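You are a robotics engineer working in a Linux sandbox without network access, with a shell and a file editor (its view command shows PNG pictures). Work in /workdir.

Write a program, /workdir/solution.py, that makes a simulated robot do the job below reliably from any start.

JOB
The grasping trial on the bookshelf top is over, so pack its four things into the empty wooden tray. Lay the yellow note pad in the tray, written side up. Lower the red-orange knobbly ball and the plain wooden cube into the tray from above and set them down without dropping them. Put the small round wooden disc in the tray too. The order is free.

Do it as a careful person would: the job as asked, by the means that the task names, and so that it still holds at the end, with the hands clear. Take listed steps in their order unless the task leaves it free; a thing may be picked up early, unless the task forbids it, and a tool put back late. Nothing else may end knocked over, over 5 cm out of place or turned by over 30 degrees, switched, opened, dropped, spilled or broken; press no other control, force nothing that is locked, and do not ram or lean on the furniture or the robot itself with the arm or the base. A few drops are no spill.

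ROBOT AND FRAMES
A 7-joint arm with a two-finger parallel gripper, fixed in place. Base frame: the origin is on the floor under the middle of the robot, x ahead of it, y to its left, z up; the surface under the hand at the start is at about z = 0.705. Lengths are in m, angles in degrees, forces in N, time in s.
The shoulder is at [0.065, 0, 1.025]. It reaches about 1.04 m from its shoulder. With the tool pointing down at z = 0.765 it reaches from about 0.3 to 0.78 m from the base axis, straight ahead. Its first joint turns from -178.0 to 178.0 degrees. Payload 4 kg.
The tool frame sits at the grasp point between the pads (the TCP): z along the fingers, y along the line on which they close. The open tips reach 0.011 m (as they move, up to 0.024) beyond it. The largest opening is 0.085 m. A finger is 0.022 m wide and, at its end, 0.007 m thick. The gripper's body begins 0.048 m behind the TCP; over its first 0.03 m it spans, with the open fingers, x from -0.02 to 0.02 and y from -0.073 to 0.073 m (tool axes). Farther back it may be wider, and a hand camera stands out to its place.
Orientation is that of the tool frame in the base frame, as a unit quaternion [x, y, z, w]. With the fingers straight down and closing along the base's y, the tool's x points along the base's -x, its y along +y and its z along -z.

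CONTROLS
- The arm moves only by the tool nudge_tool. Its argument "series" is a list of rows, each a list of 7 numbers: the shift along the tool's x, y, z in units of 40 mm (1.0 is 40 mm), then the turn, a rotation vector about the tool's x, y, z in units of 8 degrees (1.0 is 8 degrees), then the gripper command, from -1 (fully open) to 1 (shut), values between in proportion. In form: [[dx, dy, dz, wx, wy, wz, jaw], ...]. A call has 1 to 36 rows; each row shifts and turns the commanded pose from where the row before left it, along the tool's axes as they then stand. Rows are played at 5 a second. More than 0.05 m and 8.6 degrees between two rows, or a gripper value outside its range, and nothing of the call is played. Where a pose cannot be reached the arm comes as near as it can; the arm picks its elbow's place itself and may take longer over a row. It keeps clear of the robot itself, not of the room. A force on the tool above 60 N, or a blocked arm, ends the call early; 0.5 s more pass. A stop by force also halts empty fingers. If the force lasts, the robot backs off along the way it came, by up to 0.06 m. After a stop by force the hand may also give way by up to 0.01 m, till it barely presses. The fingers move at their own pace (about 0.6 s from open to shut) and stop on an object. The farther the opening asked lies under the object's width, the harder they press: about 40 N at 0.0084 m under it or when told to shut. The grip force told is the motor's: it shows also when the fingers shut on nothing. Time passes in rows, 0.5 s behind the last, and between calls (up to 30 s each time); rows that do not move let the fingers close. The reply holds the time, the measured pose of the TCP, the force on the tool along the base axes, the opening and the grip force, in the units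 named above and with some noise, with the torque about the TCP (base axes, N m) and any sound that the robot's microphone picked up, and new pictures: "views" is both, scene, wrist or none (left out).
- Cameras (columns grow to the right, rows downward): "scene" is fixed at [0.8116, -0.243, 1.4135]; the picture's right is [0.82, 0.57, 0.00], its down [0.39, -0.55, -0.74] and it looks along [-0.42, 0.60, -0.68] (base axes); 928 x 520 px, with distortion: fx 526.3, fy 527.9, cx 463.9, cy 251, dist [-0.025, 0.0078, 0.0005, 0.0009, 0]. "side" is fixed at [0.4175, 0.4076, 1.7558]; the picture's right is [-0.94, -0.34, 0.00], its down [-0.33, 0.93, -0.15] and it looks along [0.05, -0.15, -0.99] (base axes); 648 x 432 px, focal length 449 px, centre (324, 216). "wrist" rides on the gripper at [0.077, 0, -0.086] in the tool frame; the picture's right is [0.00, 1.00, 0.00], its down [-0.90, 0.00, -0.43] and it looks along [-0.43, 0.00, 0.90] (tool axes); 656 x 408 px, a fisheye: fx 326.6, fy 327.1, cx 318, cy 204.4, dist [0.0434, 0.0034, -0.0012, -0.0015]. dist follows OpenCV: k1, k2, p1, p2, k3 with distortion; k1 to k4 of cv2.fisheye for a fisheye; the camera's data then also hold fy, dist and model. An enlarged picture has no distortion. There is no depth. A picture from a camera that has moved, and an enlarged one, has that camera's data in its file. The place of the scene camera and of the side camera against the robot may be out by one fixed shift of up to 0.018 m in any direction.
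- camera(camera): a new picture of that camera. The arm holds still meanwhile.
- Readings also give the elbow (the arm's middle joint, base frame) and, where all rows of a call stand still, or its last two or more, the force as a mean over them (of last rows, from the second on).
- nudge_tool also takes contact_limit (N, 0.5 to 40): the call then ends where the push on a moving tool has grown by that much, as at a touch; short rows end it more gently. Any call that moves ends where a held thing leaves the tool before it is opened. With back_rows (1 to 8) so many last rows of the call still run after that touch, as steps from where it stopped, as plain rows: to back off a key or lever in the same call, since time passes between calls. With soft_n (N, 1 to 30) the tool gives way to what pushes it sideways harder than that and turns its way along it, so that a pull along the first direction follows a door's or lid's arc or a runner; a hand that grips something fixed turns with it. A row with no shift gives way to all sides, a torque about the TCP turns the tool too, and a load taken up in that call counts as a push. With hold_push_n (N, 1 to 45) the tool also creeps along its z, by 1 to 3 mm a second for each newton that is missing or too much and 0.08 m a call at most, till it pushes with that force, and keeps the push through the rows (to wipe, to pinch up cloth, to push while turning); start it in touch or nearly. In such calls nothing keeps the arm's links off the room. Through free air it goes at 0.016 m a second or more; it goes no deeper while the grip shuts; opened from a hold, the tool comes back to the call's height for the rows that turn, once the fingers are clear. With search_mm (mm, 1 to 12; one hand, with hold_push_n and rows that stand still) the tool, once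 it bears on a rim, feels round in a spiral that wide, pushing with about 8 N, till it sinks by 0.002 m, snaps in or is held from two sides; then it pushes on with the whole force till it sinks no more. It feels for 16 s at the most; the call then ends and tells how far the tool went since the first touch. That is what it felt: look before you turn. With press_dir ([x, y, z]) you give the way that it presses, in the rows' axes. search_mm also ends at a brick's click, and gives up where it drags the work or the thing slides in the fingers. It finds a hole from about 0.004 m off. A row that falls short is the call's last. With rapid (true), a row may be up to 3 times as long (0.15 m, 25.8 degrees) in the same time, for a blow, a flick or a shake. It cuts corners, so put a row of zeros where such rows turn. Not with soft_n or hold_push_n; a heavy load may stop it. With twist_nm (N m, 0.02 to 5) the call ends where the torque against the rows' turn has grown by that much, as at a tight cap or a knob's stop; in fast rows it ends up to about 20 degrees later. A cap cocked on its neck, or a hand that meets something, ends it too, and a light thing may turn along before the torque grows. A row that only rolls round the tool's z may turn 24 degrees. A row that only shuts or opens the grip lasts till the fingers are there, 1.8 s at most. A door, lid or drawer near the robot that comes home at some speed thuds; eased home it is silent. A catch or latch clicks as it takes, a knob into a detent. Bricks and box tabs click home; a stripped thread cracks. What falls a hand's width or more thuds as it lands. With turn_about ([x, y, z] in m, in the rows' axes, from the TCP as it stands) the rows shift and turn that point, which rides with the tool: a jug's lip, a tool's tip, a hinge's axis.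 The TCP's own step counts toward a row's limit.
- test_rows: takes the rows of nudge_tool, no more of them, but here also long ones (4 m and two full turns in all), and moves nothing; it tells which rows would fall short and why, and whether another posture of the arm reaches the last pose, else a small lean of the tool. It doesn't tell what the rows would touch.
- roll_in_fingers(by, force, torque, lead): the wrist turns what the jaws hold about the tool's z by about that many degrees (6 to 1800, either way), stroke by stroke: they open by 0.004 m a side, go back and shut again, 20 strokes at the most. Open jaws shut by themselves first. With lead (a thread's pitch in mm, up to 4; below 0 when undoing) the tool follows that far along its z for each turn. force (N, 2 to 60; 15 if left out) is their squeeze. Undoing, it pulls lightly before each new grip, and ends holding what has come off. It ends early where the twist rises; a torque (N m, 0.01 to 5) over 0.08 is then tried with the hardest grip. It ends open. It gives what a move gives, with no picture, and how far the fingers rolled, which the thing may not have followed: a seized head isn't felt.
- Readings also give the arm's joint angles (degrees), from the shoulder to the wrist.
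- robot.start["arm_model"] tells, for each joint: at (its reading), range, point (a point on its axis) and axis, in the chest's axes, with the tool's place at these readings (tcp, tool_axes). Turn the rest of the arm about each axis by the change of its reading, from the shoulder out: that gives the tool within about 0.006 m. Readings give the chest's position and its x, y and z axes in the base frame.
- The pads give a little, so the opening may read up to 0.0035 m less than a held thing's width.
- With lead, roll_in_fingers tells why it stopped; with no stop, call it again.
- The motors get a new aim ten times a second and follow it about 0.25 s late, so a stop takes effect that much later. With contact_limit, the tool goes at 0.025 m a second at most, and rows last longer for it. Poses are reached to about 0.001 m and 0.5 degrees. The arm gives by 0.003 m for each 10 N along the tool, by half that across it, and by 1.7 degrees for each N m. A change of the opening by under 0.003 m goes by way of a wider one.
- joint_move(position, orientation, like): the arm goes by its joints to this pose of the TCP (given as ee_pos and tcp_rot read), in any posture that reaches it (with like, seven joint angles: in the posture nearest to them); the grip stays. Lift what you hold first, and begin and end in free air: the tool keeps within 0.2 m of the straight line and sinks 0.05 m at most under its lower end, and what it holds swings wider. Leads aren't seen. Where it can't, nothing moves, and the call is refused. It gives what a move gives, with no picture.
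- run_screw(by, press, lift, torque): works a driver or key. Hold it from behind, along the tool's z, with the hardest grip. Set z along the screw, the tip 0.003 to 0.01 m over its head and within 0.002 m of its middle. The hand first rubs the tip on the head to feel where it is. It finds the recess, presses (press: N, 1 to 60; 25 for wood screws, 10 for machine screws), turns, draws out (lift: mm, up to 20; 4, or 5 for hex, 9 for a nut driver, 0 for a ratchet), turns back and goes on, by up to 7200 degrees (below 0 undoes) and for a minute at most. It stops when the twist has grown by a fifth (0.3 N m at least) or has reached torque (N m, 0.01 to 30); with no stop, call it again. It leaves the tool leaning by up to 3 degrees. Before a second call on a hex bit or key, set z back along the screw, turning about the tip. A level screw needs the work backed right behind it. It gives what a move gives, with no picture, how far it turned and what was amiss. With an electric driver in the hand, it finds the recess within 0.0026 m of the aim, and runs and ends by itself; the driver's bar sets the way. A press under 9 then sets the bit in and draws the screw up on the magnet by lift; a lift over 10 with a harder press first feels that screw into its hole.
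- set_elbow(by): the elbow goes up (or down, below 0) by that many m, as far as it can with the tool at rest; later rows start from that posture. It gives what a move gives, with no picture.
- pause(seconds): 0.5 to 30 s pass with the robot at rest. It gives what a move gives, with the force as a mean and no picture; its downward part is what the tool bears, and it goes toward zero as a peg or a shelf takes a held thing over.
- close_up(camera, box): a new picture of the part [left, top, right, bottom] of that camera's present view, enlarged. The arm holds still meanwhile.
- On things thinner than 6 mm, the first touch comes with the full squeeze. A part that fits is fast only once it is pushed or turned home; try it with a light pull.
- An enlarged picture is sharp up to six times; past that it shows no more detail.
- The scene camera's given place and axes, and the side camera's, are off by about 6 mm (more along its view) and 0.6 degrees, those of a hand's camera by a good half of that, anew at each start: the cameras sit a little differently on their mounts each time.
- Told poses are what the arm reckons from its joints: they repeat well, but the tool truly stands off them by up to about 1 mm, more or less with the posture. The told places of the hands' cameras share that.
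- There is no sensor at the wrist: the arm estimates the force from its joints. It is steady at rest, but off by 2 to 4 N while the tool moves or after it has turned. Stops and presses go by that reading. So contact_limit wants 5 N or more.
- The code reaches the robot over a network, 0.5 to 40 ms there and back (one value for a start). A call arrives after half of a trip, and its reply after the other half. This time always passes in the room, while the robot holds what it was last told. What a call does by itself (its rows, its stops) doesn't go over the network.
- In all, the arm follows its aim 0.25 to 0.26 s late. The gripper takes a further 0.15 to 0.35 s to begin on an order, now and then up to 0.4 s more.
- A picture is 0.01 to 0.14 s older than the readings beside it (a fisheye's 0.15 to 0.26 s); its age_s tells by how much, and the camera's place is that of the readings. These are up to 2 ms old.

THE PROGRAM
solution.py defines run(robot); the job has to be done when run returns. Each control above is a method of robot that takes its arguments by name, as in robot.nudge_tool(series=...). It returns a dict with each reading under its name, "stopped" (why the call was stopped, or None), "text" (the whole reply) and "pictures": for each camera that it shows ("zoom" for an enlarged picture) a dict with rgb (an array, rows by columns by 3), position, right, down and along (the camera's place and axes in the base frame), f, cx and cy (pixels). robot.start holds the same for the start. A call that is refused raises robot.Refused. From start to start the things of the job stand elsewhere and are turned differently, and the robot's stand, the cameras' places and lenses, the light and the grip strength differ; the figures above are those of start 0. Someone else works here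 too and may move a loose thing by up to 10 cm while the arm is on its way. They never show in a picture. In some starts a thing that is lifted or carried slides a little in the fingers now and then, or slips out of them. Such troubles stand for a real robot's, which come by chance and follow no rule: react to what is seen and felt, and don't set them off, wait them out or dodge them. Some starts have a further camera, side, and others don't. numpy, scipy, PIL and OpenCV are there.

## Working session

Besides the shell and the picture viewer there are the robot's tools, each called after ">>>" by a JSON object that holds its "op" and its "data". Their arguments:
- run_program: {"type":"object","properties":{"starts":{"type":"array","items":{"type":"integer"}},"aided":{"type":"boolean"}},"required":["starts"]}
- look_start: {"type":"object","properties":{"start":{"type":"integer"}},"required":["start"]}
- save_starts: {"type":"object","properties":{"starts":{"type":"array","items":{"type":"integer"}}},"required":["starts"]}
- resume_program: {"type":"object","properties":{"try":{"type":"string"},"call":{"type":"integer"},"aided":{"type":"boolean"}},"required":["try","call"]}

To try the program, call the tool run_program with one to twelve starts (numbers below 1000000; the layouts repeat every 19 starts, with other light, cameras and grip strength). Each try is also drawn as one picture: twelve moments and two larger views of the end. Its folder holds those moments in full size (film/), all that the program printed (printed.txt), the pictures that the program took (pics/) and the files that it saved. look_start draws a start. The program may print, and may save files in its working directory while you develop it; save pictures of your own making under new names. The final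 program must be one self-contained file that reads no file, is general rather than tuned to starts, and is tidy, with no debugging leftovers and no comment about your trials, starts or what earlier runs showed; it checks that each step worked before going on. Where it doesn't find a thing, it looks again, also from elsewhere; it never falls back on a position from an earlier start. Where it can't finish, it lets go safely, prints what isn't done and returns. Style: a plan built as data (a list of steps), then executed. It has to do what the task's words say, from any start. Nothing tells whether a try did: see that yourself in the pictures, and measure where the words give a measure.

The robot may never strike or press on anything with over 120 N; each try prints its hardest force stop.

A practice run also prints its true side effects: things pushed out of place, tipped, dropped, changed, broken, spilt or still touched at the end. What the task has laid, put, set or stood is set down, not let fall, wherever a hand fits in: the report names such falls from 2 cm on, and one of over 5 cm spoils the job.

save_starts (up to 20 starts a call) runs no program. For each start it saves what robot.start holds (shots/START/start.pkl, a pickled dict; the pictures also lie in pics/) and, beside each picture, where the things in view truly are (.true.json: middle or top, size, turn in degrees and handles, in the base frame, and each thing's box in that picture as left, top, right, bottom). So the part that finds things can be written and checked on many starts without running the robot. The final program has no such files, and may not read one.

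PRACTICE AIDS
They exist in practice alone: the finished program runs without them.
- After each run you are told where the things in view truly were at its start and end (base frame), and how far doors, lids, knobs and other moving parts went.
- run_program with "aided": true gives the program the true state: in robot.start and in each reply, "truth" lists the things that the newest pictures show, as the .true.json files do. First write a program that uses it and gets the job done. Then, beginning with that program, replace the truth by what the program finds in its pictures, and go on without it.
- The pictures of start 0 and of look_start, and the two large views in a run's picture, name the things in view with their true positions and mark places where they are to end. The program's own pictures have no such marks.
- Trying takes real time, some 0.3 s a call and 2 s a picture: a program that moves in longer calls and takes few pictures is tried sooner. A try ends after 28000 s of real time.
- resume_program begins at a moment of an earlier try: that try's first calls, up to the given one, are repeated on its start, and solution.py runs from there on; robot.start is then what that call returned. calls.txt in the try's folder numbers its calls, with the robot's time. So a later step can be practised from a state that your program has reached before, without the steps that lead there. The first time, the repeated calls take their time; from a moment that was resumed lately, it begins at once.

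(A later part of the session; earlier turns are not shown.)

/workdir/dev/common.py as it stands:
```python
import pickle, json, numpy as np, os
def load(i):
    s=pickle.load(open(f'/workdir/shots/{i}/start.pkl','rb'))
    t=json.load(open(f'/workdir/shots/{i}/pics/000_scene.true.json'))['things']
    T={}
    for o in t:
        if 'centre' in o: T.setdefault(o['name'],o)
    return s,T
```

View /workdir/dev/sheetA.jpg

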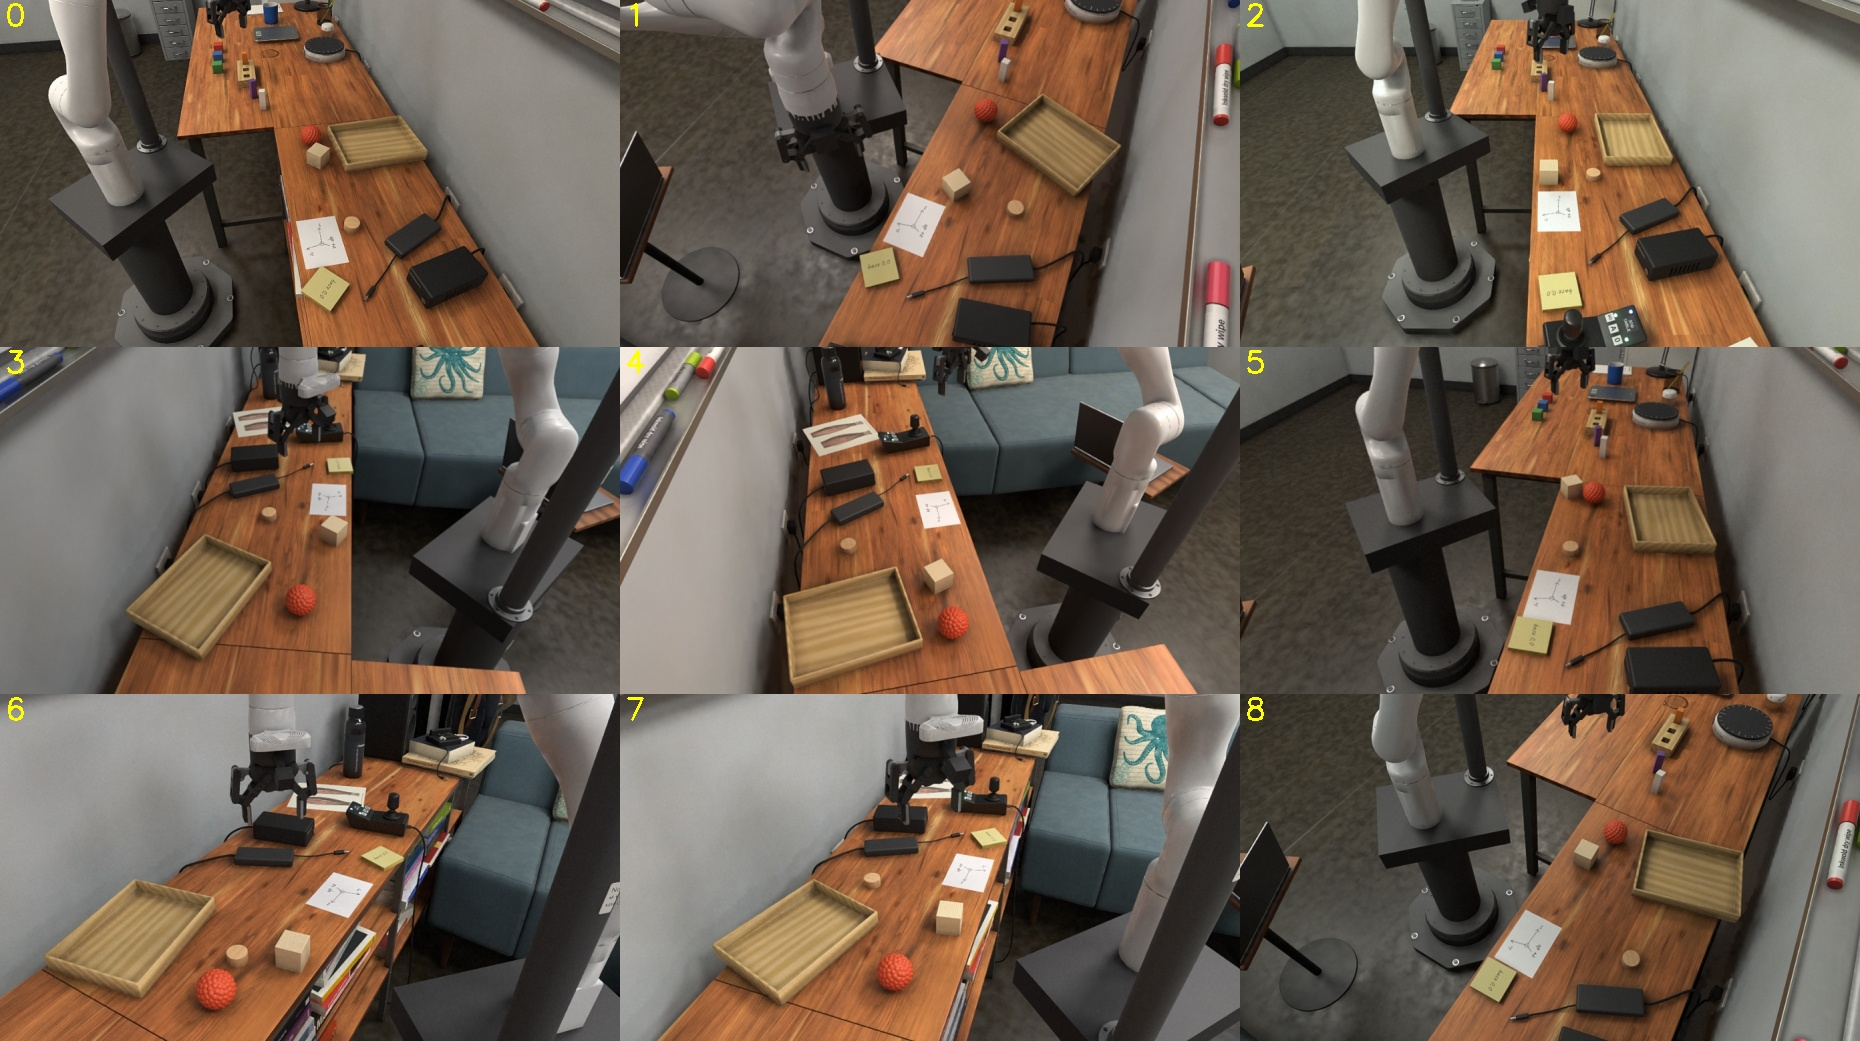

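View /workdir/dev/sheetB.jpg

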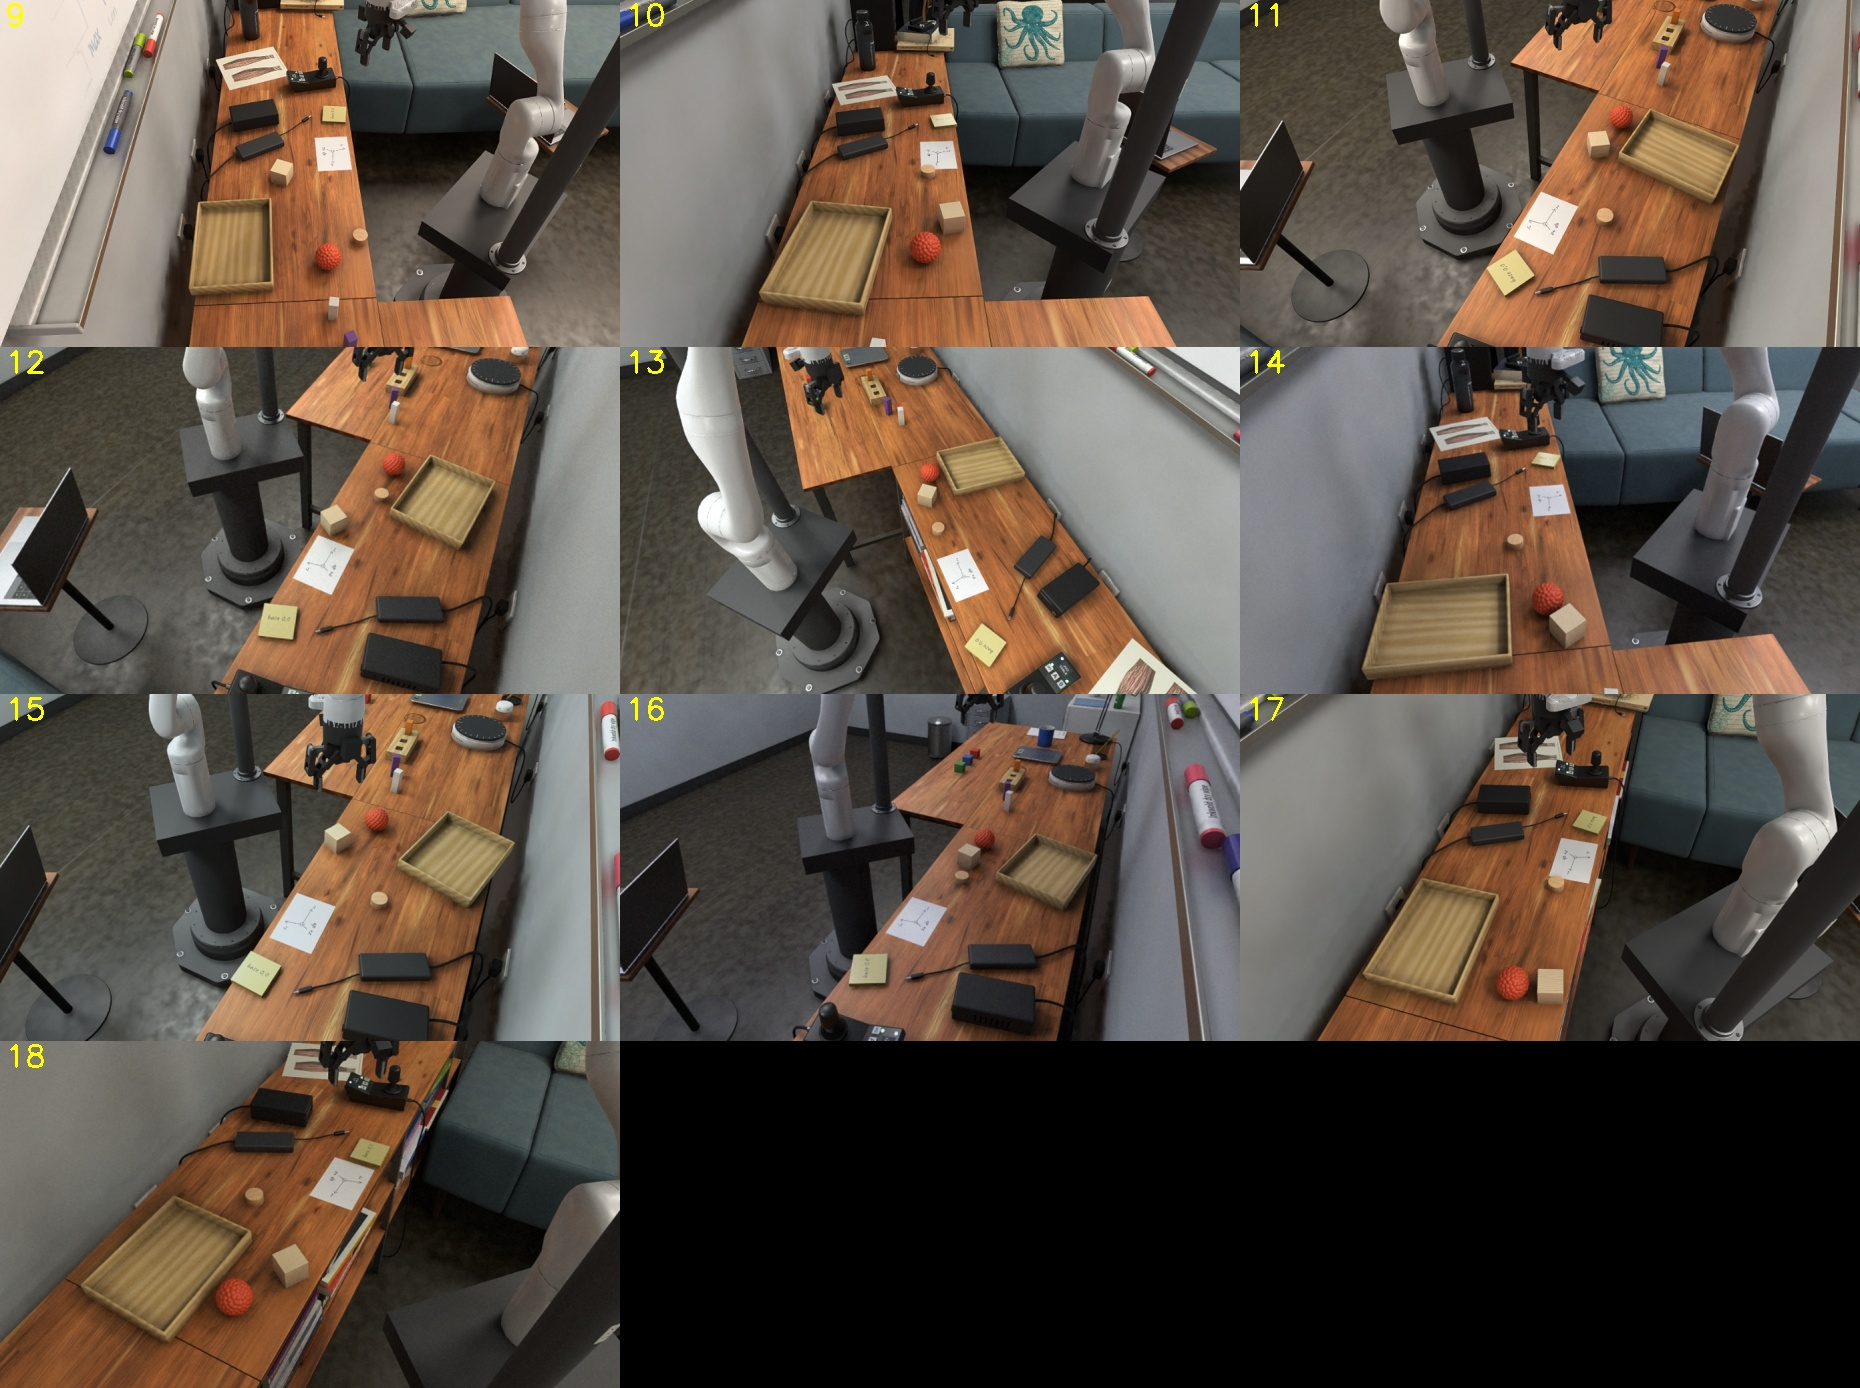

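```bash
cd /workdir; cat > solution.py <<'E'
import numpy as np, pickle
from scipy.spatial.transform import Rotation as Rot, Slerp
R0=np.diag([-1.,1,-1])
def ori(yaw,lean=0): return Rot.from_euler('ZY',[yaw,-lean],degrees=True).as_matrix()@R0
def run(robot):
    st={'r':robot.start}
    def pose(): return np.array(st['r']['ee_pos']),Rot.from_quat(st['r']['tcp_rot']).as_matrix()
    def go(p,R,w,views='none',step=0.04,**kw):
        p0,Ra=pose(); p=np.array(p,float)
        rv=Rot.from_matrix(Ra.T@R).as_rotvec()
        n=int(max(1,np.ceil(np.linalg.norm(p-p0)/step),np.ceil(np.degrees(np.linalg.norm(rv))/8)))
        rows=[]
        for i in range(n):
            Ri=Ra@Rot.from_rotvec(rv*i/n).as_matrix()
            rows.append([*(Ri.T@(p-p0)/n/0.04),*(np.degrees(rv)/n/8),1-2*w/0.085])
        r=robot.nudge_tool(series=[[float(x) for x in q] for q in rows],views=views,**kw); st['r']=r
        p1,R1=pose()
        print('err',np.round((p1-p)*1000,1),np.round(np.degrees(Rot.from_matrix(R.T@R1).as_rotvec()),2),r['stopped'],r['t'],r['opening'],r['contact_force'],r['joint angles'])
        return r
    print([a for a in dir(robot) if a[0]!='_'])
    print(robot.start['truth'] if False else type(robot.start['truth']))
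    T=robot.start['truth']; T=T['things'] if isinstance(T,dict) else T
    T={o['name']:o for o in T if 'centre' in o}
    cam=robot.start['pictures']['scene']
    def zoom(p):
        d=np.array(p)-cam['position']; z=d@cam['along']
        u=cam['cx']+cam['f']*(d@cam['right'])/z; v=cam['cy']+cam['f']*(d@cam['down'])/z
        h=0.14*cam['f']/z
        r=robot.close_up(camera='scene',box=[int(u-h*1.2),int(max(0,v-h)),int(u+h*1.2),int(v+h)])
        return r
    P=[0.25,0.42,0.95]
    a=np.degrees(np.arctan2(P[1]-cam['position'][1],P[0]-cam['position'][0]))
    for yaw,w in [(a,0.085),(a,0.05),(a+90,0.05)]:
        r=go(P,ori(yaw),w,'wrist'); z=zoom([P[0],P[1],P[2]+0.07])
    print(r['text']); print(z['text']); print({k:v for k,v in z['pictures']['zoom'].items() if k!='rgb'}, z['pictures']['zoom']['rgb'].shape)
    go(P,ori(45),0,'wrist')
    for n in ['knobbly ball','wooden disc','wooden cube','note pad']:
        c=np.array(T[n]['centre']); az=np.degrees(np.arctan2(c[1],c[0]-0.06))
        go([c[0],c[1],0.9],ori(az),0.085,'wrist')
        go([c[0],c[1],0.81],ori(az),0.085,'wrist')
        go([c[0],c[1],0.9],ori(az),0.085)
    c=np.array(T['block tray']['centre']); az=np.arctan2(c[1],c[0]-0.06)
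    go([c[0]-0.06*np.cos(az),c[1]-0.06*np.sin(az),0.9],ori(np.degrees(az),15),0.085,'wrist')
    go([c[0]-0.03*np.cos(az),c[1]-0.03*np.sin(az),0.84],ori(np.degrees(az),15),0.085,'wrist')
    go([0.45,0.35,0.85],ori(40),0.085)
    for w in [0.085,0.076,0.063,0.05,0.039,0.0]:
        go([0.45,0.35,0.74],ori(40),w)
        robot.pause(seconds=0.6)
        r=go([0.45,0.35,0.705],ori(40),w,step=0.0012,contact_limit=5)
        print(w,r['ee_pos'],r['contact_force'])
    print(r['text'])
    go([0.45,0.35,0.85],ori(40),0.085)
    r=robot.test_rows(series=[[-3,0,0,0,0,0,-1],[-3,0,0,0,0,0,-1],[-3,0,0,0,0,0,-1]]); print({k:v for k,v in r.items() if k not in('truth','pictures')})
E
```

```text
(no output)
```

>>> {"op": "run_program", "data": {"starts": [6], "aided": true}}

```text
start 6: the program ran to its end; ended at 71 s after 42 calls; force stops 0; side effects: none; picture: runs/002_start6/film.png
truly, at the start (base frame, m): note pad middle [0.588, 0.047, 0.71], turned -64.0 degrees; block tray top [0.444, 0.627, 0.71], turned 145.0 degrees; knobbly ball middle [0.242, 0.495, 0.736]; wooden cube middle [0.302, 0.35, 0.73], turned -35.0 degrees; wooden disc middle [0.331, 0.448, 0.716], turned 10.0 degrees; block tray middle [0.444, 0.627, 0.722], turned 145.0 degrees; axis sketch middle [0.481, 0.195, 0.705], its own corners [[0.394, 0.207, 0.705], [0.496, 0.109, 0.705], [0.567, 0.182, 0.705], [0.466, 0.281, 0.705]], 100% lying open; power adapter middle [0.661, 0.331, 0.716], turned -19.0 degrees; book middle [0.282, 0.461, 0.633], turned -44.0 degrees; book middle [0.479, 0.263, 0.608], turned -40.0 degrees; adapter lead middle [0.647, 0.208, 0.71]; book middle [0.483, 0.264, 0.588], turned -40.0 degrees; book middle [0.284, 0.464, 0.6], turned -45.0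 degrees; barrel plug middle [0.643, 0.137, 0.71], turned -94.0 degrees; book middle [0.468, 0.258, 0.568], turned -50.0 degrees; book middle [0.448, 0.263, 0.548], turned -45.0 degrees
truly, at the end (base frame, m): note pad middle [0.588, 0.047, 0.71], turned -64.0 degrees; block tray top [0.444, 0.627, 0.71], turned 145.0 degrees; knobbly ball middle [0.242, 0.495, 0.736]; wooden cube middle [0.302, 0.35, 0.73], turned -35.0 degrees; wooden disc middle [0.331, 0.448, 0.716], turned 10.0 degrees; block tray middle [0.444, 0.627, 0.722], turned 145.0 degrees; axis sketch middle [0.481, 0.195, 0.705], its own corners [[0.394, 0.207, 0.705], [0.496, 0.109, 0.705], [0.567, 0.182, 0.705], [0.466, 0.281, 0.705]], 100% lying open; power adapter middle [0.661, 0.331, 0.716], turned -19.0 degrees; book middle [0.479, 0.263, 0.608], turned -40.0 degrees; book middle [0.483, 0.264, 0.588], turned -40.0 degrees; adapter lead middle [0.647, 0.208, 0.71]; book middle [0.282, 0.461, 0.633], turned -44.0 degrees; book middle [0.468, 0.258, 0.568], turned -50.0 degrees; book middle [0.448, 0.263, 0.548], turned -45.0 degrees; barrel plug middle [0.643, 0.137, 0.71], turned -94.0 degrees; book middle [0.284, 0.464, 0.6], turned -45.0 degrees
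truly, parts that move: joystick turns from -20 (shut) to 20 (open) degrees: -0 at the start, -0 to -0 on the way, -0 at the end; controller power button slides from 0 (shut) to 2 (open) mm: -0 at the start, -0 to -0 on the way, -0 at the end; controller auto button slides from 0 (shut) to 2 (open) mm: -0 at the start, -0 to -0 on the way, -0 at the end; controller zero button slides from 0 (shut) to 2 (open) mm: -0 at the start, -0 to -0 on the way, -0 at the end; supply power button slides from 0 (shut) to 2 (open) mm: -0 at the start, -0 to -0 on the way, -0 at the end
 row's line, as far along as the tool got 52.7 0.0637 [0.1, -0.8, 1.9] [26.3, 56.3, -26.9, 89.2, 33.5, 42.9, 152.2]
0.063 [0.4505, 0.3509, 0.7232] [0.1, -0.8, 1.9]
err [-1.1 -0.6 -0.8] [-0.04  0.11 -0.13] None 54.6 0.0504 [1.6, -1.0, 0.5] [25.7, 54.6, -27.8, 89.5, 32.9, 44.5, 152.5]
err [-0.8 -0.7 20.9] [-0.04  0.11 -0.13] stopped in row 15: the force on the tool changed by as much as was asked; the commanded pose now lies on the row's line, as far along as the tool got 59.2 0.0504 [-1.5, -1.3, 0.4] [26.0, 55.9, -27.2, 89.6, 33.7, 43.1, 152.0]
0.05 [0.4492, 0.3493, 0.7259] [-1.5, -1.3, 0.4]
err [-0.1 -0.2  0.2] [0.   0.   0.38] None 60.4 0.0397 [-1.9, 0.7, -1.4] [25.6, 54.5, -27.9, 89.5, 33.0, 44.4, 152.0]
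err [-0.3 -0.4 22.7] [0.   0.   0.38] stopped in row 13: the force on the tool changed by as much as was asked; the commanded pose now lies on the row's line, as far along as the tool got 64.7 0.0397 [-1.2, -1.3, 1.3] [25.9, 55.8, -27.3, 89.5, 33.7, 43.2, 151.5]
0.039 [0.4497, 0.3496, 0.7277] [-1.2, -1.3, 1.3]
err [ 0.4  0.2 -0.6] [ 0.    0.   -0.13] None 65.9 0.0 [0.1, -0.9, -0.4] [25.5, 54.7, -28.2, 89.2, 33.3, 44.6, 152.4]
err [ 0.3 -0.1 23.8] [ 0.    0.   -0.13] stopped in row 11: the force on the tool changed by as much as was asked; the commanded pose now lies on the row's line, as far along as the tool got 69.8 0.0 [0.2, -1.0, 1.7] [25.7, 55.7, -27.7, 89.4, 34.0, 43.5, 151.9]
0.0 [0.4503, 0.3499, 0.7288] [0.2, -1.0, 1.7]
t: 69.8
ee_pos: [0.4503, 0.3499, 0.7288]
tcp_rot: [-0.343, 0.939, 0.0, 0.0]
contact_force: [0.2, -1.0, 1.7]
moment: [0.17, -0.05, 0.24]
opening: 0.0
gripper_force: 25.8
joint angles: [25.7, 55.7, -27.7, 89.4, 34.0, 43.5, 151.9]
elbow: [0.374, 0.1448, 1.2639]
joints allow a turn about the tool's z of: [360.0, -40.0]
chest position: [0.0, 0.0001, 1.0249]
chest axes: [[1.0, 0.0, 0.0], [0.0, 1.0, 0.0], [0.0, 0.0, 1.0]]
stopped in row 11: the force on the tool changed by as much as was asked; the commanded pose now lies on the row's line, as far along as the tool got
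err [-0.9 -0.1  0.4] [-0.18 -0.19 -0.13] None 71.1 0.0851 [1.2, 0.7, 0.7] [22.0, 45.2, -34.7, 85.8, 28.3, 57.7, 156.1]
{'stopped': None, 'text': 'would fall short: row 2, 3 (row 2: joint 7 at its end (1 is at the shoulder); short by 0.042 m and 0.0 degrees; no clear posture reaches the last pose from here)', 'would fall short': 'row 2, 3 (row 2: joint 7 at its end (1 is at the shoulder); short by 0.042 m and 0.0 degrees; no clear posture reaches the last pose from here)'}
```

```bash
cd /workdir; ls runs runs/002_start6 runs/002_start6/pics; cut -c1-260 runs/002_start6/printed.txt | head -62
```

```text
runs:
002_start6

runs/002_start6:
calls.txt
film
film.png
pics
printed.txt
solution.py

runs/002_start6/pics:
000_scene.json
000_scene.png
000_side.json
000_side.png
000_wrist.json
000_wrist.png
001_wrist.json
001_wrist.png
002_zoom.json
002_zoom.png
003_wrist.json
003_wrist.png
004_zoom.json
004_zoom.png
005_wrist.json
005_wrist.png
007_zoom.json
007_zoom.png
008_wrist.json
008_wrist.png
009_wrist.json
009_wrist.png
010_wrist.json
010_wrist.png
013_wrist.json
013_wrist.png
014_wrist.json
014_wrist.png
016_wrist.json
016_wrist.png
017_wrist.json
017_wrist.png
020_wrist.json
020_wrist.png
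021_wrist.json
021_wrist.png
024_wrist.json
024_wrist.png
026_wrist.json
026_wrist.png
['Refused', 'start']
<class 'list'>
err [ 0.1 -0.1 -0.2] [ 0.1  -0.24 -0.27] None 1.6 0.0851 [0.6, 0.6, 1.7] [65.0, 25.6, -0.9, 91.8, 0.7, 62.6, 106.3]
err [ 0.  -0.1  0. ] [0.02 0.34 0.07] None 2.8 0.0504 [1.1, 0.1, 1.6] [64.4, 25.7, -1.1, 91.7, 0.1, 62.8, 106.7]
err [ 0.6 -0.1 -0.2] [-0.01 -0.16 -0.18] None 6.0 0.0499 [-0.6, -1.3, -5.9] [37.5, 32.5, -44.1, 90.8, 24.1, 66.4, 175.5]
t: 6.0
ee_pos: [0.2506, 0.4199, 0.9498]
tcp_rot: [-0.659, 0.752, 0.001, 0.001]
contact_force: [-0.6, -1.3, -5.9]
moment: [-0.04, 0.3, 0.21]
opening: 0.0499
gripper_force: 0.1
joint angles: [37.5, 32.5, -44.1, 90.8, 24.1, 66.4, 175.5]
elbow: [0.2411, 0.1298, 1.3819]
joints allow a turn about the tool's z of: [360.0, -40.0]
chest position: [0.0, 0.0001, 1.0249]
chest axes: [[1.0, 0.0, 0.0], [0.0, 1.0, 0.0], [0.0, 0.0, 1.0]]
1.73 times; it has an f, cx and cy of its own
{'position': array([-0.3311,  0.4988,  1.3211]), 'right': array([-0.2644, -0.9644,  0.    ]), 'down': array([-0.5198,  0.1425, -0.8423]), 'along': array([ 0.8123, -0.2227, -0.539 ]), 'f': 1203.6, 'cx': 609.1, 'cy': 370.8, 'age_s': 0.072} (518, 928, 3)
err [-0.2  0.3  0. ] [ 0.15 -0.06  0.33] None 7.5 0.0 [1.3, -0.6, -2.7] [40.9, 30.9, -38.5, 90.8, 20.8, 65.6, 140.6]
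err [-0.8  0.2 -0.4] [-0.16  0.03 -0.08] None 9.0 0.0851 [-0.3, -3.9, -4.8] [47.1, 43.7, -41.5, 81.0, 29.9, 66.5, 157.3]
err [-0.1 -0.1 -0.3] [-0.07  0.09  0.02] None 10.1 0.0851 [1.8, -2.3, -4.6] [49.1, 50.2, -36.8, 86.6, 34.1, 54.9, 153.9]
err [ 0.  -0.6  1.1] [-0.09 -0.07  0.02] None 11.2 0.0851 [1.3, -4.1, -5.1] [47.0, 43.4, -41.3, 81.2, 29.6, 66.3, 157.5]
err [ 0.1 -0.2  0.2] [-0.1  -0.06 -0.15] None 12.3 0.0851 [0.4, -3.7, -3.1] [36.7, 42.7, -39.6, 81.9, 28.2, 65.5, 158.4]
err [ 0.   0.5 -0.5] [ 0.    0.   -0.15] None 13.4 0.0851 [1.2, -3.8, -2.1] [39.1, 49.2, -34.6, 87.4, 32.3, 53.7, 155.1]
err [ 0.7 -0.4  0.5] [0.1  0.06 0.26] None 14.7 0.0851 [0.3, -2.2, -3.6] [37.0, 42.4, -39.0, 81.9, 27.9, 65.5, 158.3]
err [ 0.  -0.4 -0.1] [ 0.31 -0.35  0.16] None 15.8 0.0851 [0.5, -2.4, -2.0] [27.0, 31.6, -41.7, 102.6, 25.5, 55.2, 155.8]
err [-1.3  0.7 -0.1] [-0.21  0.41  0.16] None 17.0 0.0851 [-0.7, -4.5, -1.4] [32.3, 40.0, -34.2, 107.7, 31.9, 42.5, 150.6]
err [ 0.2 -0.6  0.1] [-0.15  0.05 -0.35] None 18.2 0.0851 [0.9, -2.3, -2.5] [26.7, 31.8, -41.8, 102.3, 25.0, 55.5, 157.1]
err [-1.3  0.2  0.9] [ 0.02 -0.46  0.04] None 21.7 0.0851 [3.9, -0.6, -2.7] [-10.2, 39.6, -26.5, 81.6, 18.7, 62.7, 165.5]
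err [ 0.8 -1.   0.7] [-0.23 -0.01  0.04] None 23.6 0.0851 [0.9, -0.2, -1.3] [-8.6, 46.8, -23.0, 86.1, 21.1, 51.4, 163.7]
err [-0.2  1.2 -1. ] [0.33 0.36 0.04] None 25.4 0.0851 [1.6, 1.1, -1.7] [-9.4, 40.4, -26.0, 80.4, 18.7, 63.9, 165.5]
err [ 0.2 -0.3 -0.6] [ 0.4   0.1  -0.35] None 28.7 0.0851 [1.2, -2.1, -3.0] [43.0, 50.9, -34.6, 64.8, 33.2, 57.9, 160.8]
err [-0.   0.2  1.4] [-0.15 -0.4   0.44] None 29.7 0.0851 [0.7, -3.0, -4.7] [44.6, 58.0, -33.0, 60.7, 34.9, 54.1, 160.4]
err [ 0.1 -0.2  0.5] [-0.07 -0.15  0.01] None 31.6 0.0851 [0.8, 1.0, -0.2] [23.2, 44.7, -32.5, 85.6, 26.5, 57.4, 157.5]
err [ 0.9 -0.3  0.3] [0.07 0.15 0.01] None 33.4 0.0851 [1.3, -1.7, -1.0] [26.2, 54.3, -26.9, 89.2, 31.8, 44.4, 153.4]
err [ 1.  -0.6 10.9] [ 0.11  0.04 -0.13] stopped in row 23: the force on the tool changed by as much as was asked; the commanded pose now lies on the row's line, as far along as the tool got 39.6 0.0851 [-2.4, 1.4, 0.1] [26.7, 56.8, -25.8, 89.3, 33.2, 41.9, 15
0.085 [0.451, 0.3494, 0.7159] [-2.4, 1.4, 0.1]
err [-0.7  0.8 -0.1] [ 0.11  0.04 -0.13] None 40.8 0.0765 [-1.3, -1.4, -1.8] [26.1, 54.4, -27.2, 89.2, 32.2, 44.5, 153.0]
err [-0.5  0.1 14.2] [-0.04  0.11 -0.13] stopped in row 21: the force on the tool changed by as much as was asked; the commanded pose now lies on the row's line, as far along as the tool got 46.6 0.0765 [-1.7, 1.2, 1.0] [26.5, 56.5, -26.3, 89.4, 33.4, 42.3, 15
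0.076 [0.4495, 0.3501, 0.7192] [-1.7, 1.2, 1.0]
err [0.4 0.  0.1] [-0.04  0.11 -0.13] None 47.9 0.0637 [1.4, 2.2, 0.1] [25.8, 54.6, -27.6, 89.1, 32.5, 44.6, 152.9]
err [ 0.5  0.9 18.2] [-0.04  0.11 -0.13] stopped in row 16: the force on the tool changed by as much as was asked; the commanded pose now lies on the row's line, as far along as the tool got 52.7 0.0637 [0.1, -0.8, 1.9] [26.3, 56.3, -26.9, 89.2, 33.5, 42.9, 15
0.063 [0.4505, 0.3509, 0.7232] [0.1, -0.8, 1.9]
err [-1.1 -0.6 -0.8] [-0.04  0.11 -0.13] None 54.6 0.0504 [1.6, -1.0, 0.5] [25.7, 54.6, -27.8, 89.5, 32.9, 44.5, 152.5]
err [-0.8 -0.7 20.9] [-0.04  0.11 -0.13] stopped in row 15: the force on the tool changed by as much as was asked; the commanded pose now lies on the row's line, as far along as the tool got 59.2 0.0504 [-1.5, -1.3, 0.4] [26.0, 55.9, -27.2, 89.6, 33.7, 43.1, 1
0.05 [0.4492, 0.3493, 0.7259] [-1.5, -1.3, 0.4]
err [-0.1 -0.2  0.2] [0.   0.   0.38] None 60.4 0.0397 [-1.9, 0.7, -1.4] [25.6, 54.5, -27.9, 89.5, 33.0, 44.4, 152.0]
err [-0.3 -0.4 22.7] [0.   0.   0.38] stopped in row 13: the force on the tool changed by as much as was asked; the commanded pose now lies on the row's line, as far along as the tool got 64.7 0.0397 [-1.2, -1.3, 1.3] [25.9, 55.8, -27.3, 89.5, 33.7, 43.2, 151.
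0.039 [0.4497, 0.3496, 0.7277] [-1.2, -1.3, 1.3]
err [ 0.4  0.2 -0.6] [ 0.    0.   -0.13] None 65.9 0.0 [0.1, -0.9, -0.4] [25.5, 54.7, -28.2, 89.2, 33.3, 44.6, 152.4]
err [ 0.3 -0.1 23.8] [ 0.    0.   -0.13] stopped in row 11: the force on the tool changed by as much as was asked; the commanded pose now lies on the row's line, as far along as the tool got 69.8 0.0 [0.2, -1.0, 1.7] [25.7, 55.7, -27.7, 89.4, 34.0, 43.5, 151.9
0.0 [0.4503, 0.3499, 0.7288] [0.2, -1.0, 1.7]
t: 69.8
ee_pos: [0.4503, 0.3499, 0.7288]
tcp_rot: [-0.343, 0.939, 0.0, 0.0]
contact_force: [0.2, -1.0, 1.7]
moment: [0.17, -0.05, 0.24]
opening: 0.0
gripper_force: 25.8
joint angles: [25.7, 55.7, -27.7, 89.4, 34.0, 43.5, 151.9]
elbow: [0.374, 0.1448, 1.2639]
```

View /workdir/runs/002_start6/film.png

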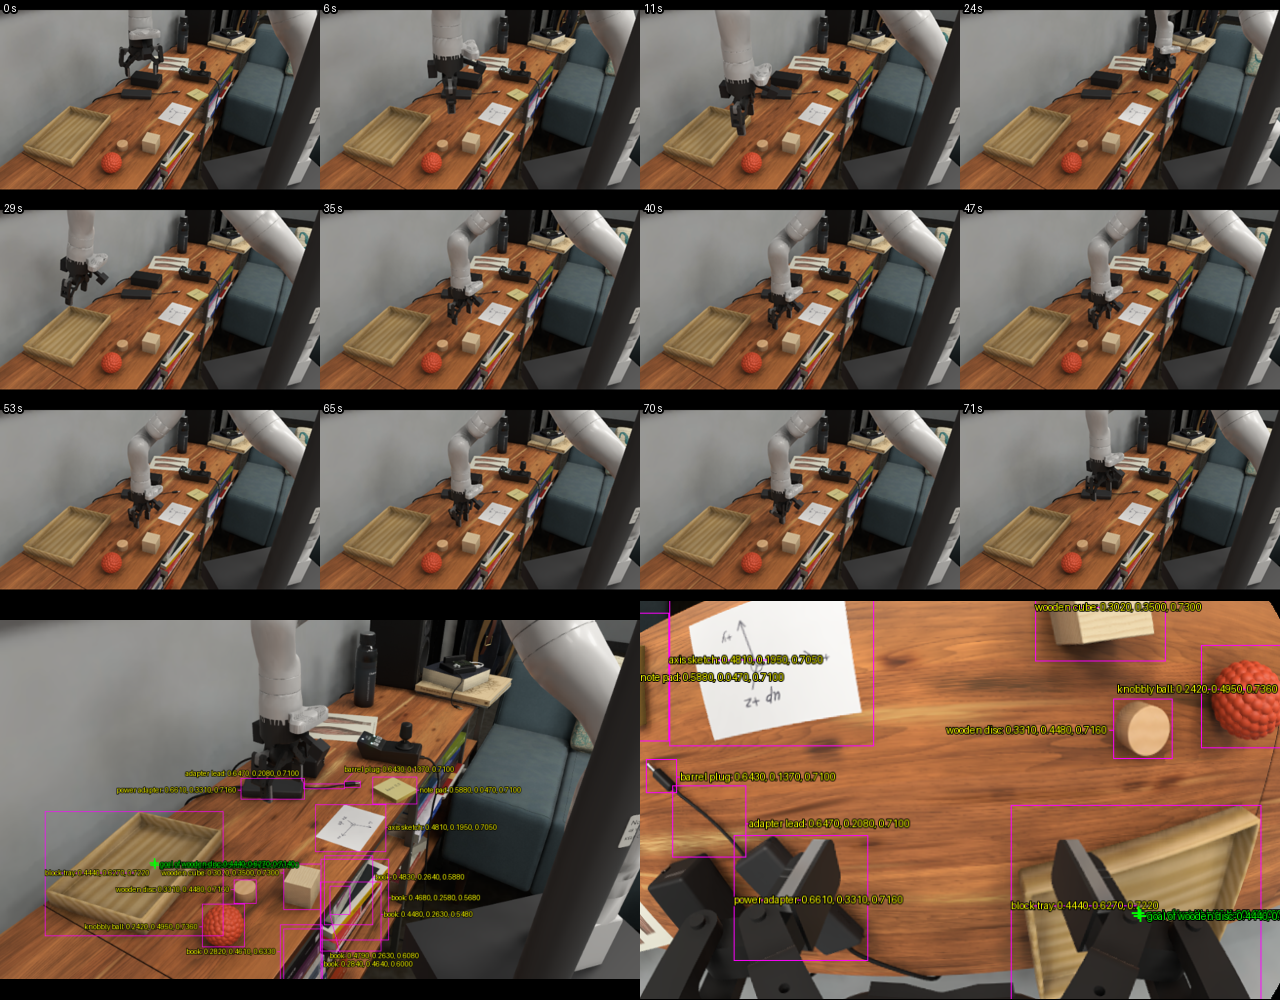

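```bash
cd /workdir/dev; python3 -c "
from common import *
import cv2
for i in range(20): print(i,load(i)[0]['joint angles'],load(i)[0]['ee_pos'])
d='../runs/002_start6/pics/'
r=lambda n: cv2.imread(d+n+'.png')
cv2.imwrite('v1.jpg',np.hstack([r(n+'_zoom')[:,200:730] for n in ['002','004','007']]))
cv2.imwrite('v2.jpg',np.vstack([np.hstack([r(n+'_wrist') for n in row]) for row in [['008','009','010'],['014','016','017'],['021','024','026']]]))
"
```

```text
0 [87.3, 21.2, -3.6, 82.8, 1.3, 76.0, 89.0] [0.0605, 0.4561, 1.0322]
1 [127.6, -51.7, 75.7, 95.6, 50.0, 97.6, 129.1] [0.4592, -0.008, 1.0275]
2 [47.4, 16.7, -2.4, 91.9, 0.7, 71.5, 130.1] [0.3324, 0.3174, 1.0184]
3 [43.1, 28.7, -1.3, 80.5, 0.6, 70.8, 135.6] [0.4182, 0.3467, 0.9808]
4 [-25.0, 35.3, -53.6, 79.6, 28.3, 79.0, 151.3] [0.5416, 0.0461, 1.0046]
5 [85.9, 25.1, 6.2, 79.6, -2.7, 75.4, 100.4] [0.1264, 0.4791, 1.0166]
6 [44.6, 30.2, -0.4, 83.5, 0.2, 66.3, 135.0] [0.4125, 0.3533, 0.9529]
7 [48.2, 15.1, -6.1, 95.9, 1.7, 69.0, 125.3] [0.3015, 0.3214, 1.0093]
8 [84.6, 22.5, 0.9, 90.9, -0.4, 66.5, 96.3] [0.1051, 0.4477, 0.9787]
9 [-35.0, 29.2, -75.0, 87.5, 28.2, 84.9, 139.3] [0.4516, 0.0863, 1.0612]
10 [-34.2, 29.3, -75.2, 87.5, 28.4, 85.0, 138.4] [0.4508, 0.0914, 1.0609]
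11 [56.2, 18.1, -0.7, 92.9, 0.2, 69.0, 123.1] [0.2917, 0.3554, 1.0024]
12 [66.9, 18.7, 0.1, 89.9, 0.0, 71.4, 113.1] [0.2291, 0.3988, 1.0132]
13 [94.5, 22.9, -6.1, 88.3, 2.5, 68.9, 78.9] [-0.0104, 0.4499, 0.9902]
14 [-4.6, 25.2, -41.8, 95.1, 17.9, 66.7, 138.3] [0.4454, 0.1769, 0.9753]
15 [31.9, 21.5, -11.9, 92.5, 4.7, 66.4, 135.1] [0.3922, 0.285, 0.982]
16 [87.7, 19.8, 1.3, 79.9, -0.4, 80.4, 93.5] [0.0839, 0.4516, 1.0579]
17 [0.5, 31.5, -38.3, 79.8, 19.6, 75.3, 140.5] [0.5076, 0.1943, 0.9987]
18 [-10.8, 35.6, -47.9, 82.5, 26.8, 73.7, 140.8] [0.5263, 0.143, 0.9749]
19 [93.6, 17.5, -0.4, 86.7, 0.1, 75.8, 86.0] [0.0287, 0.4301, 1.0391]
```

View /workdir/dev/v1.jpg

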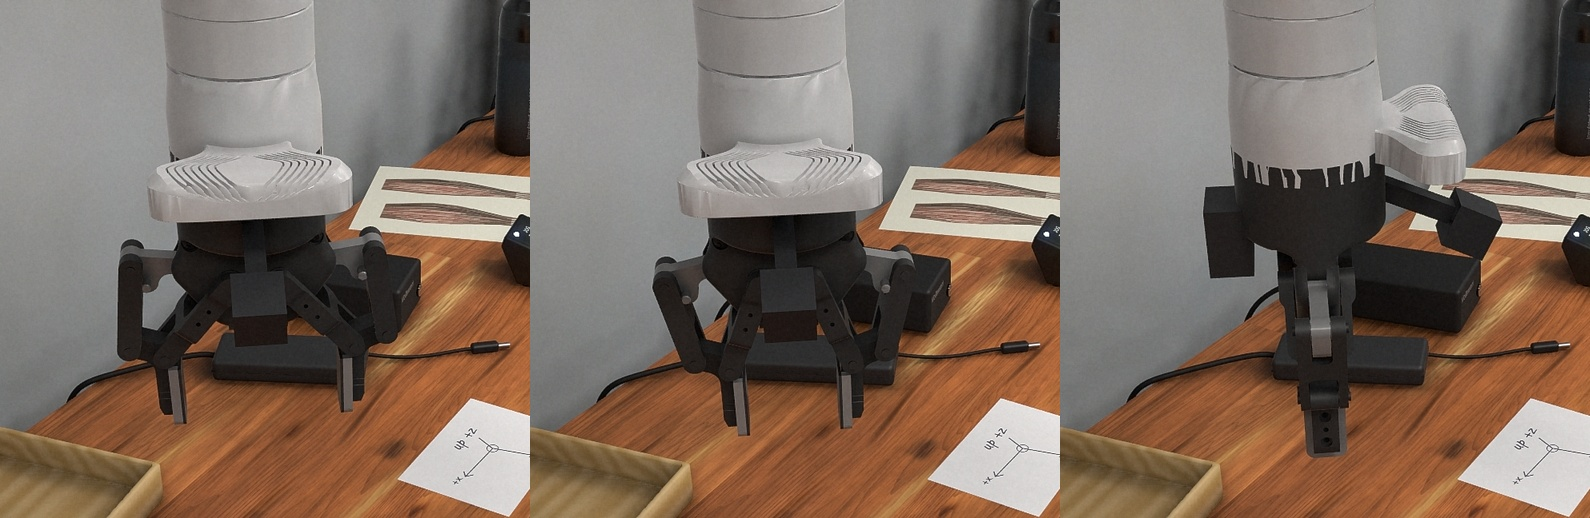

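View /workdir/dev/v2.jpg

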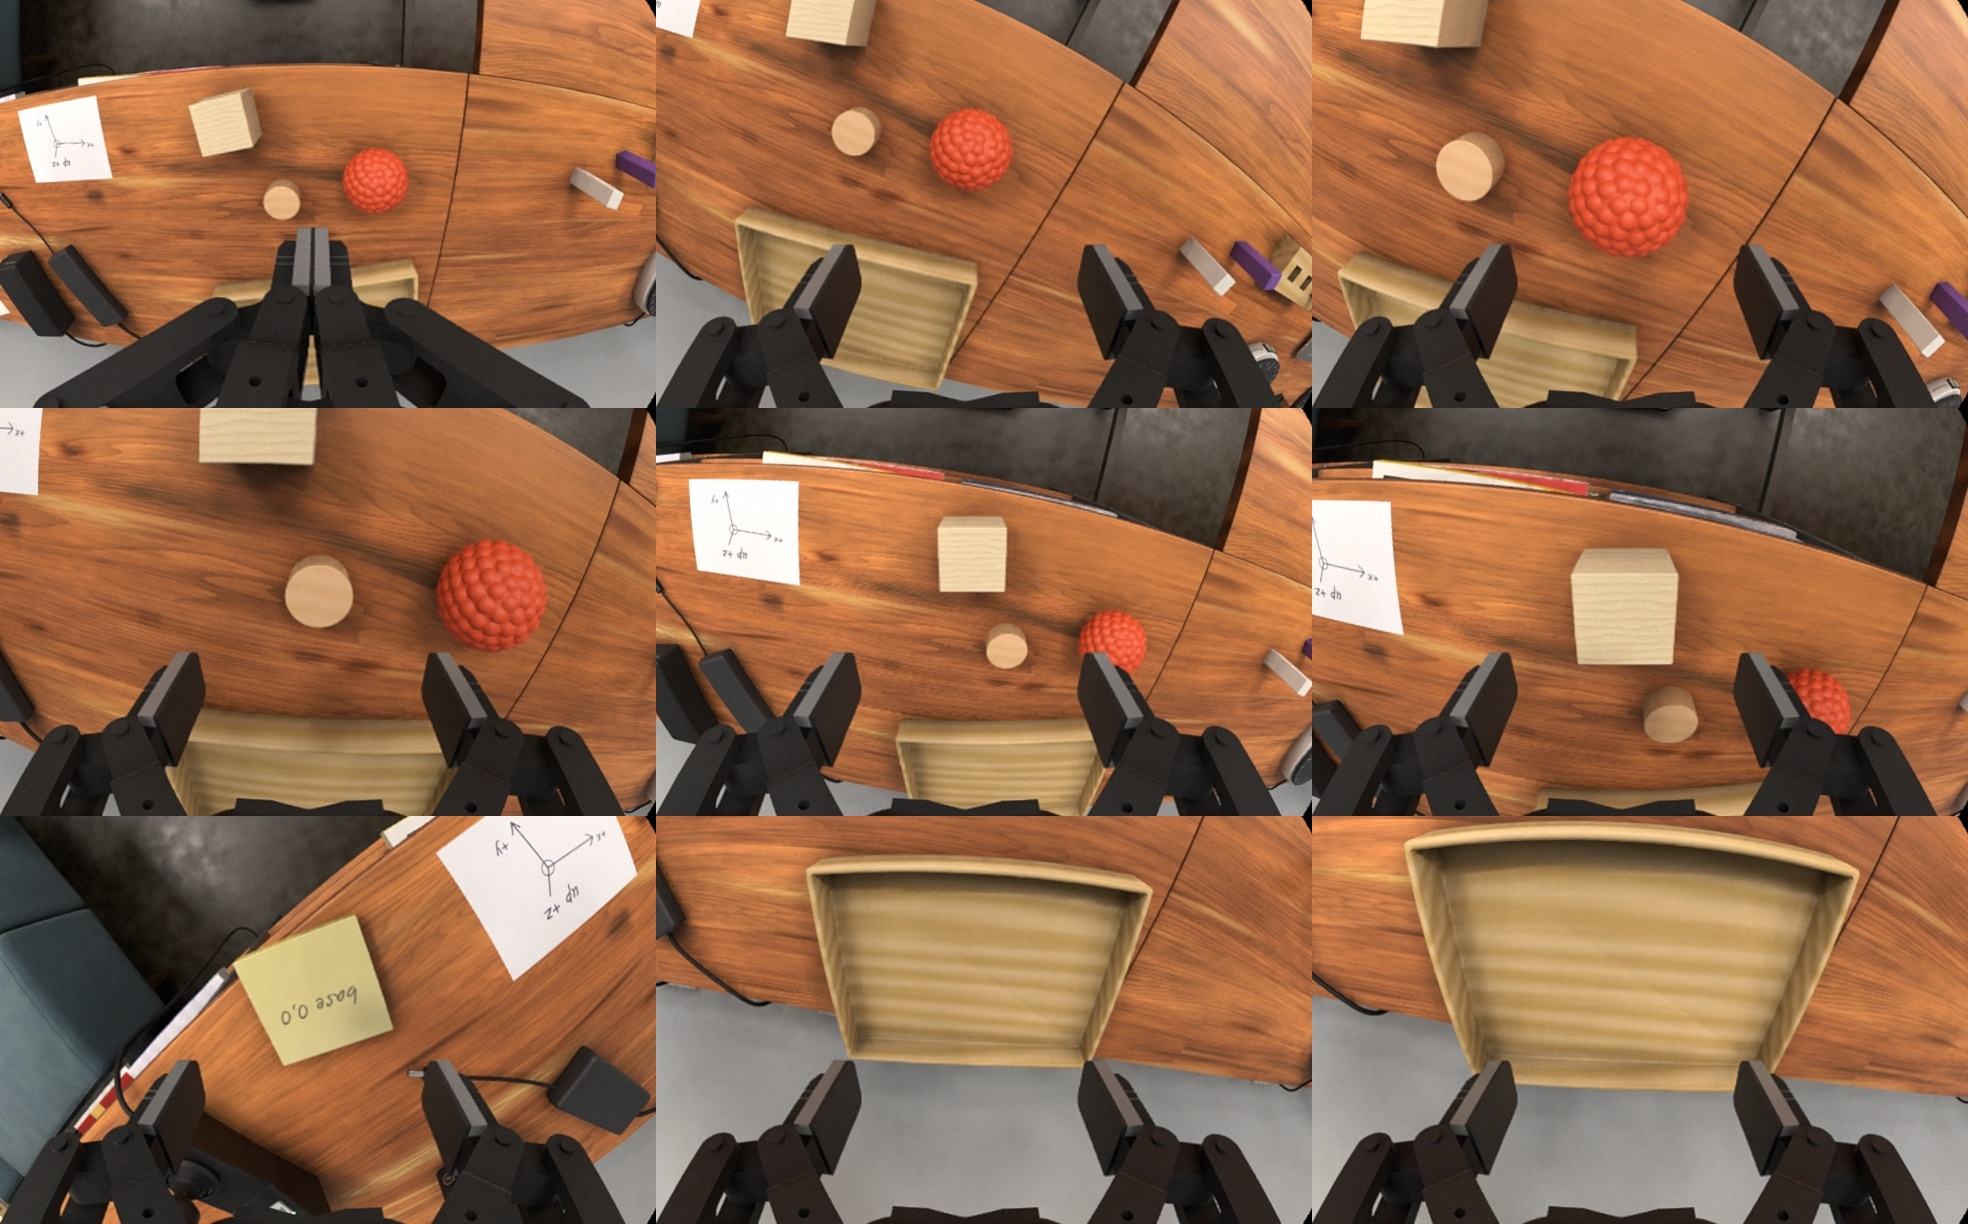

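>>> {"op": "save_starts", "data": {"starts": [1020,1021,1022,1023,1024,1025,1026,1027,1028,1029,1030,1031,1032,1033,1034,1035,1036,1037,1038,1039]}}

```text
shots/1020: start.pkl, pics/000_scene.true.json, pics/000_wrist.true.json, pics/000_side.true.json
shots/1021: start.pkl, pics/000_scene.true.json, pics/000_wrist.true.json, pics/000_side.true.json
shots/1022: start.pkl, pics/000_scene.true.json, pics/000_wrist.true.json, pics/000_side.true.json
shots/1023: start.pkl, pics/000_scene.true.json, pics/000_wrist.true.json, pics/000_side.true.json
shots/1024: start.pkl, pics/000_scene.true.json, pics/000_wrist.true.json, pics/000_side.true.json
shots/1025: start.pkl, pics/000_scene.true.json, pics/000_wrist.true.json, pics/000_side.true.json
shots/1026: start.pkl, pics/000_scene.true.json, pics/000_wrist.true.json, pics/000_side.true.json
shots/1027: start.pkl, pics/000_scene.true.json, pics/000_wrist.true.json, pics/000_side.true.json
shots/1028: start.pkl, pics/000_scene.true.json, pics/000_wrist.true.json, pics/000_side.true.json
shots/1029: start.pkl, pics/000_scene.true.json, pics/000_wrist.true.json, pics/000_side.true.json
shots/1030: start.pkl, pics/000_scene.true.json, pics/000_wrist.true.json, pics/000_side.true.json
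shots/1031: start.pkl, pics/000_scene.true.json, pics/000_wrist.true.json, pics/000_side.true.json
shots/1032: start.pkl, pics/000_scene.true.json, pics/000_wrist.true.json, pics/000_side.true.json
shots/1033: start.pkl, pics/000_scene.true.json, pics/000_wrist.true.json, pics/000_side.true.json
shots/1034: start.pkl, pics/000_scene.true.json, pics/000_wrist.true.json, pics/000_side.true.json
shots/1035: start.pkl, pics/000_scene.true.json, pics/000_wrist.true.json, pics/000_side.true.json
shots/1036: start.pkl, pics/000_scene.true.json, pics/000_wrist.true.json, pics/000_side.true.json
shots/1037: start.pkl, pics/000_scene.true.json, pics/000_wrist.true.json, pics/000_side.true.json
shots/1038: start.pkl, pics/000_scene.true.json, pics/000_wrist.true.json, pics/000_side.true.json
shots/1039: start.pkl, pics/000_scene.true.json, pics/000_wrist.true.json, pics/000_side.true.json
```

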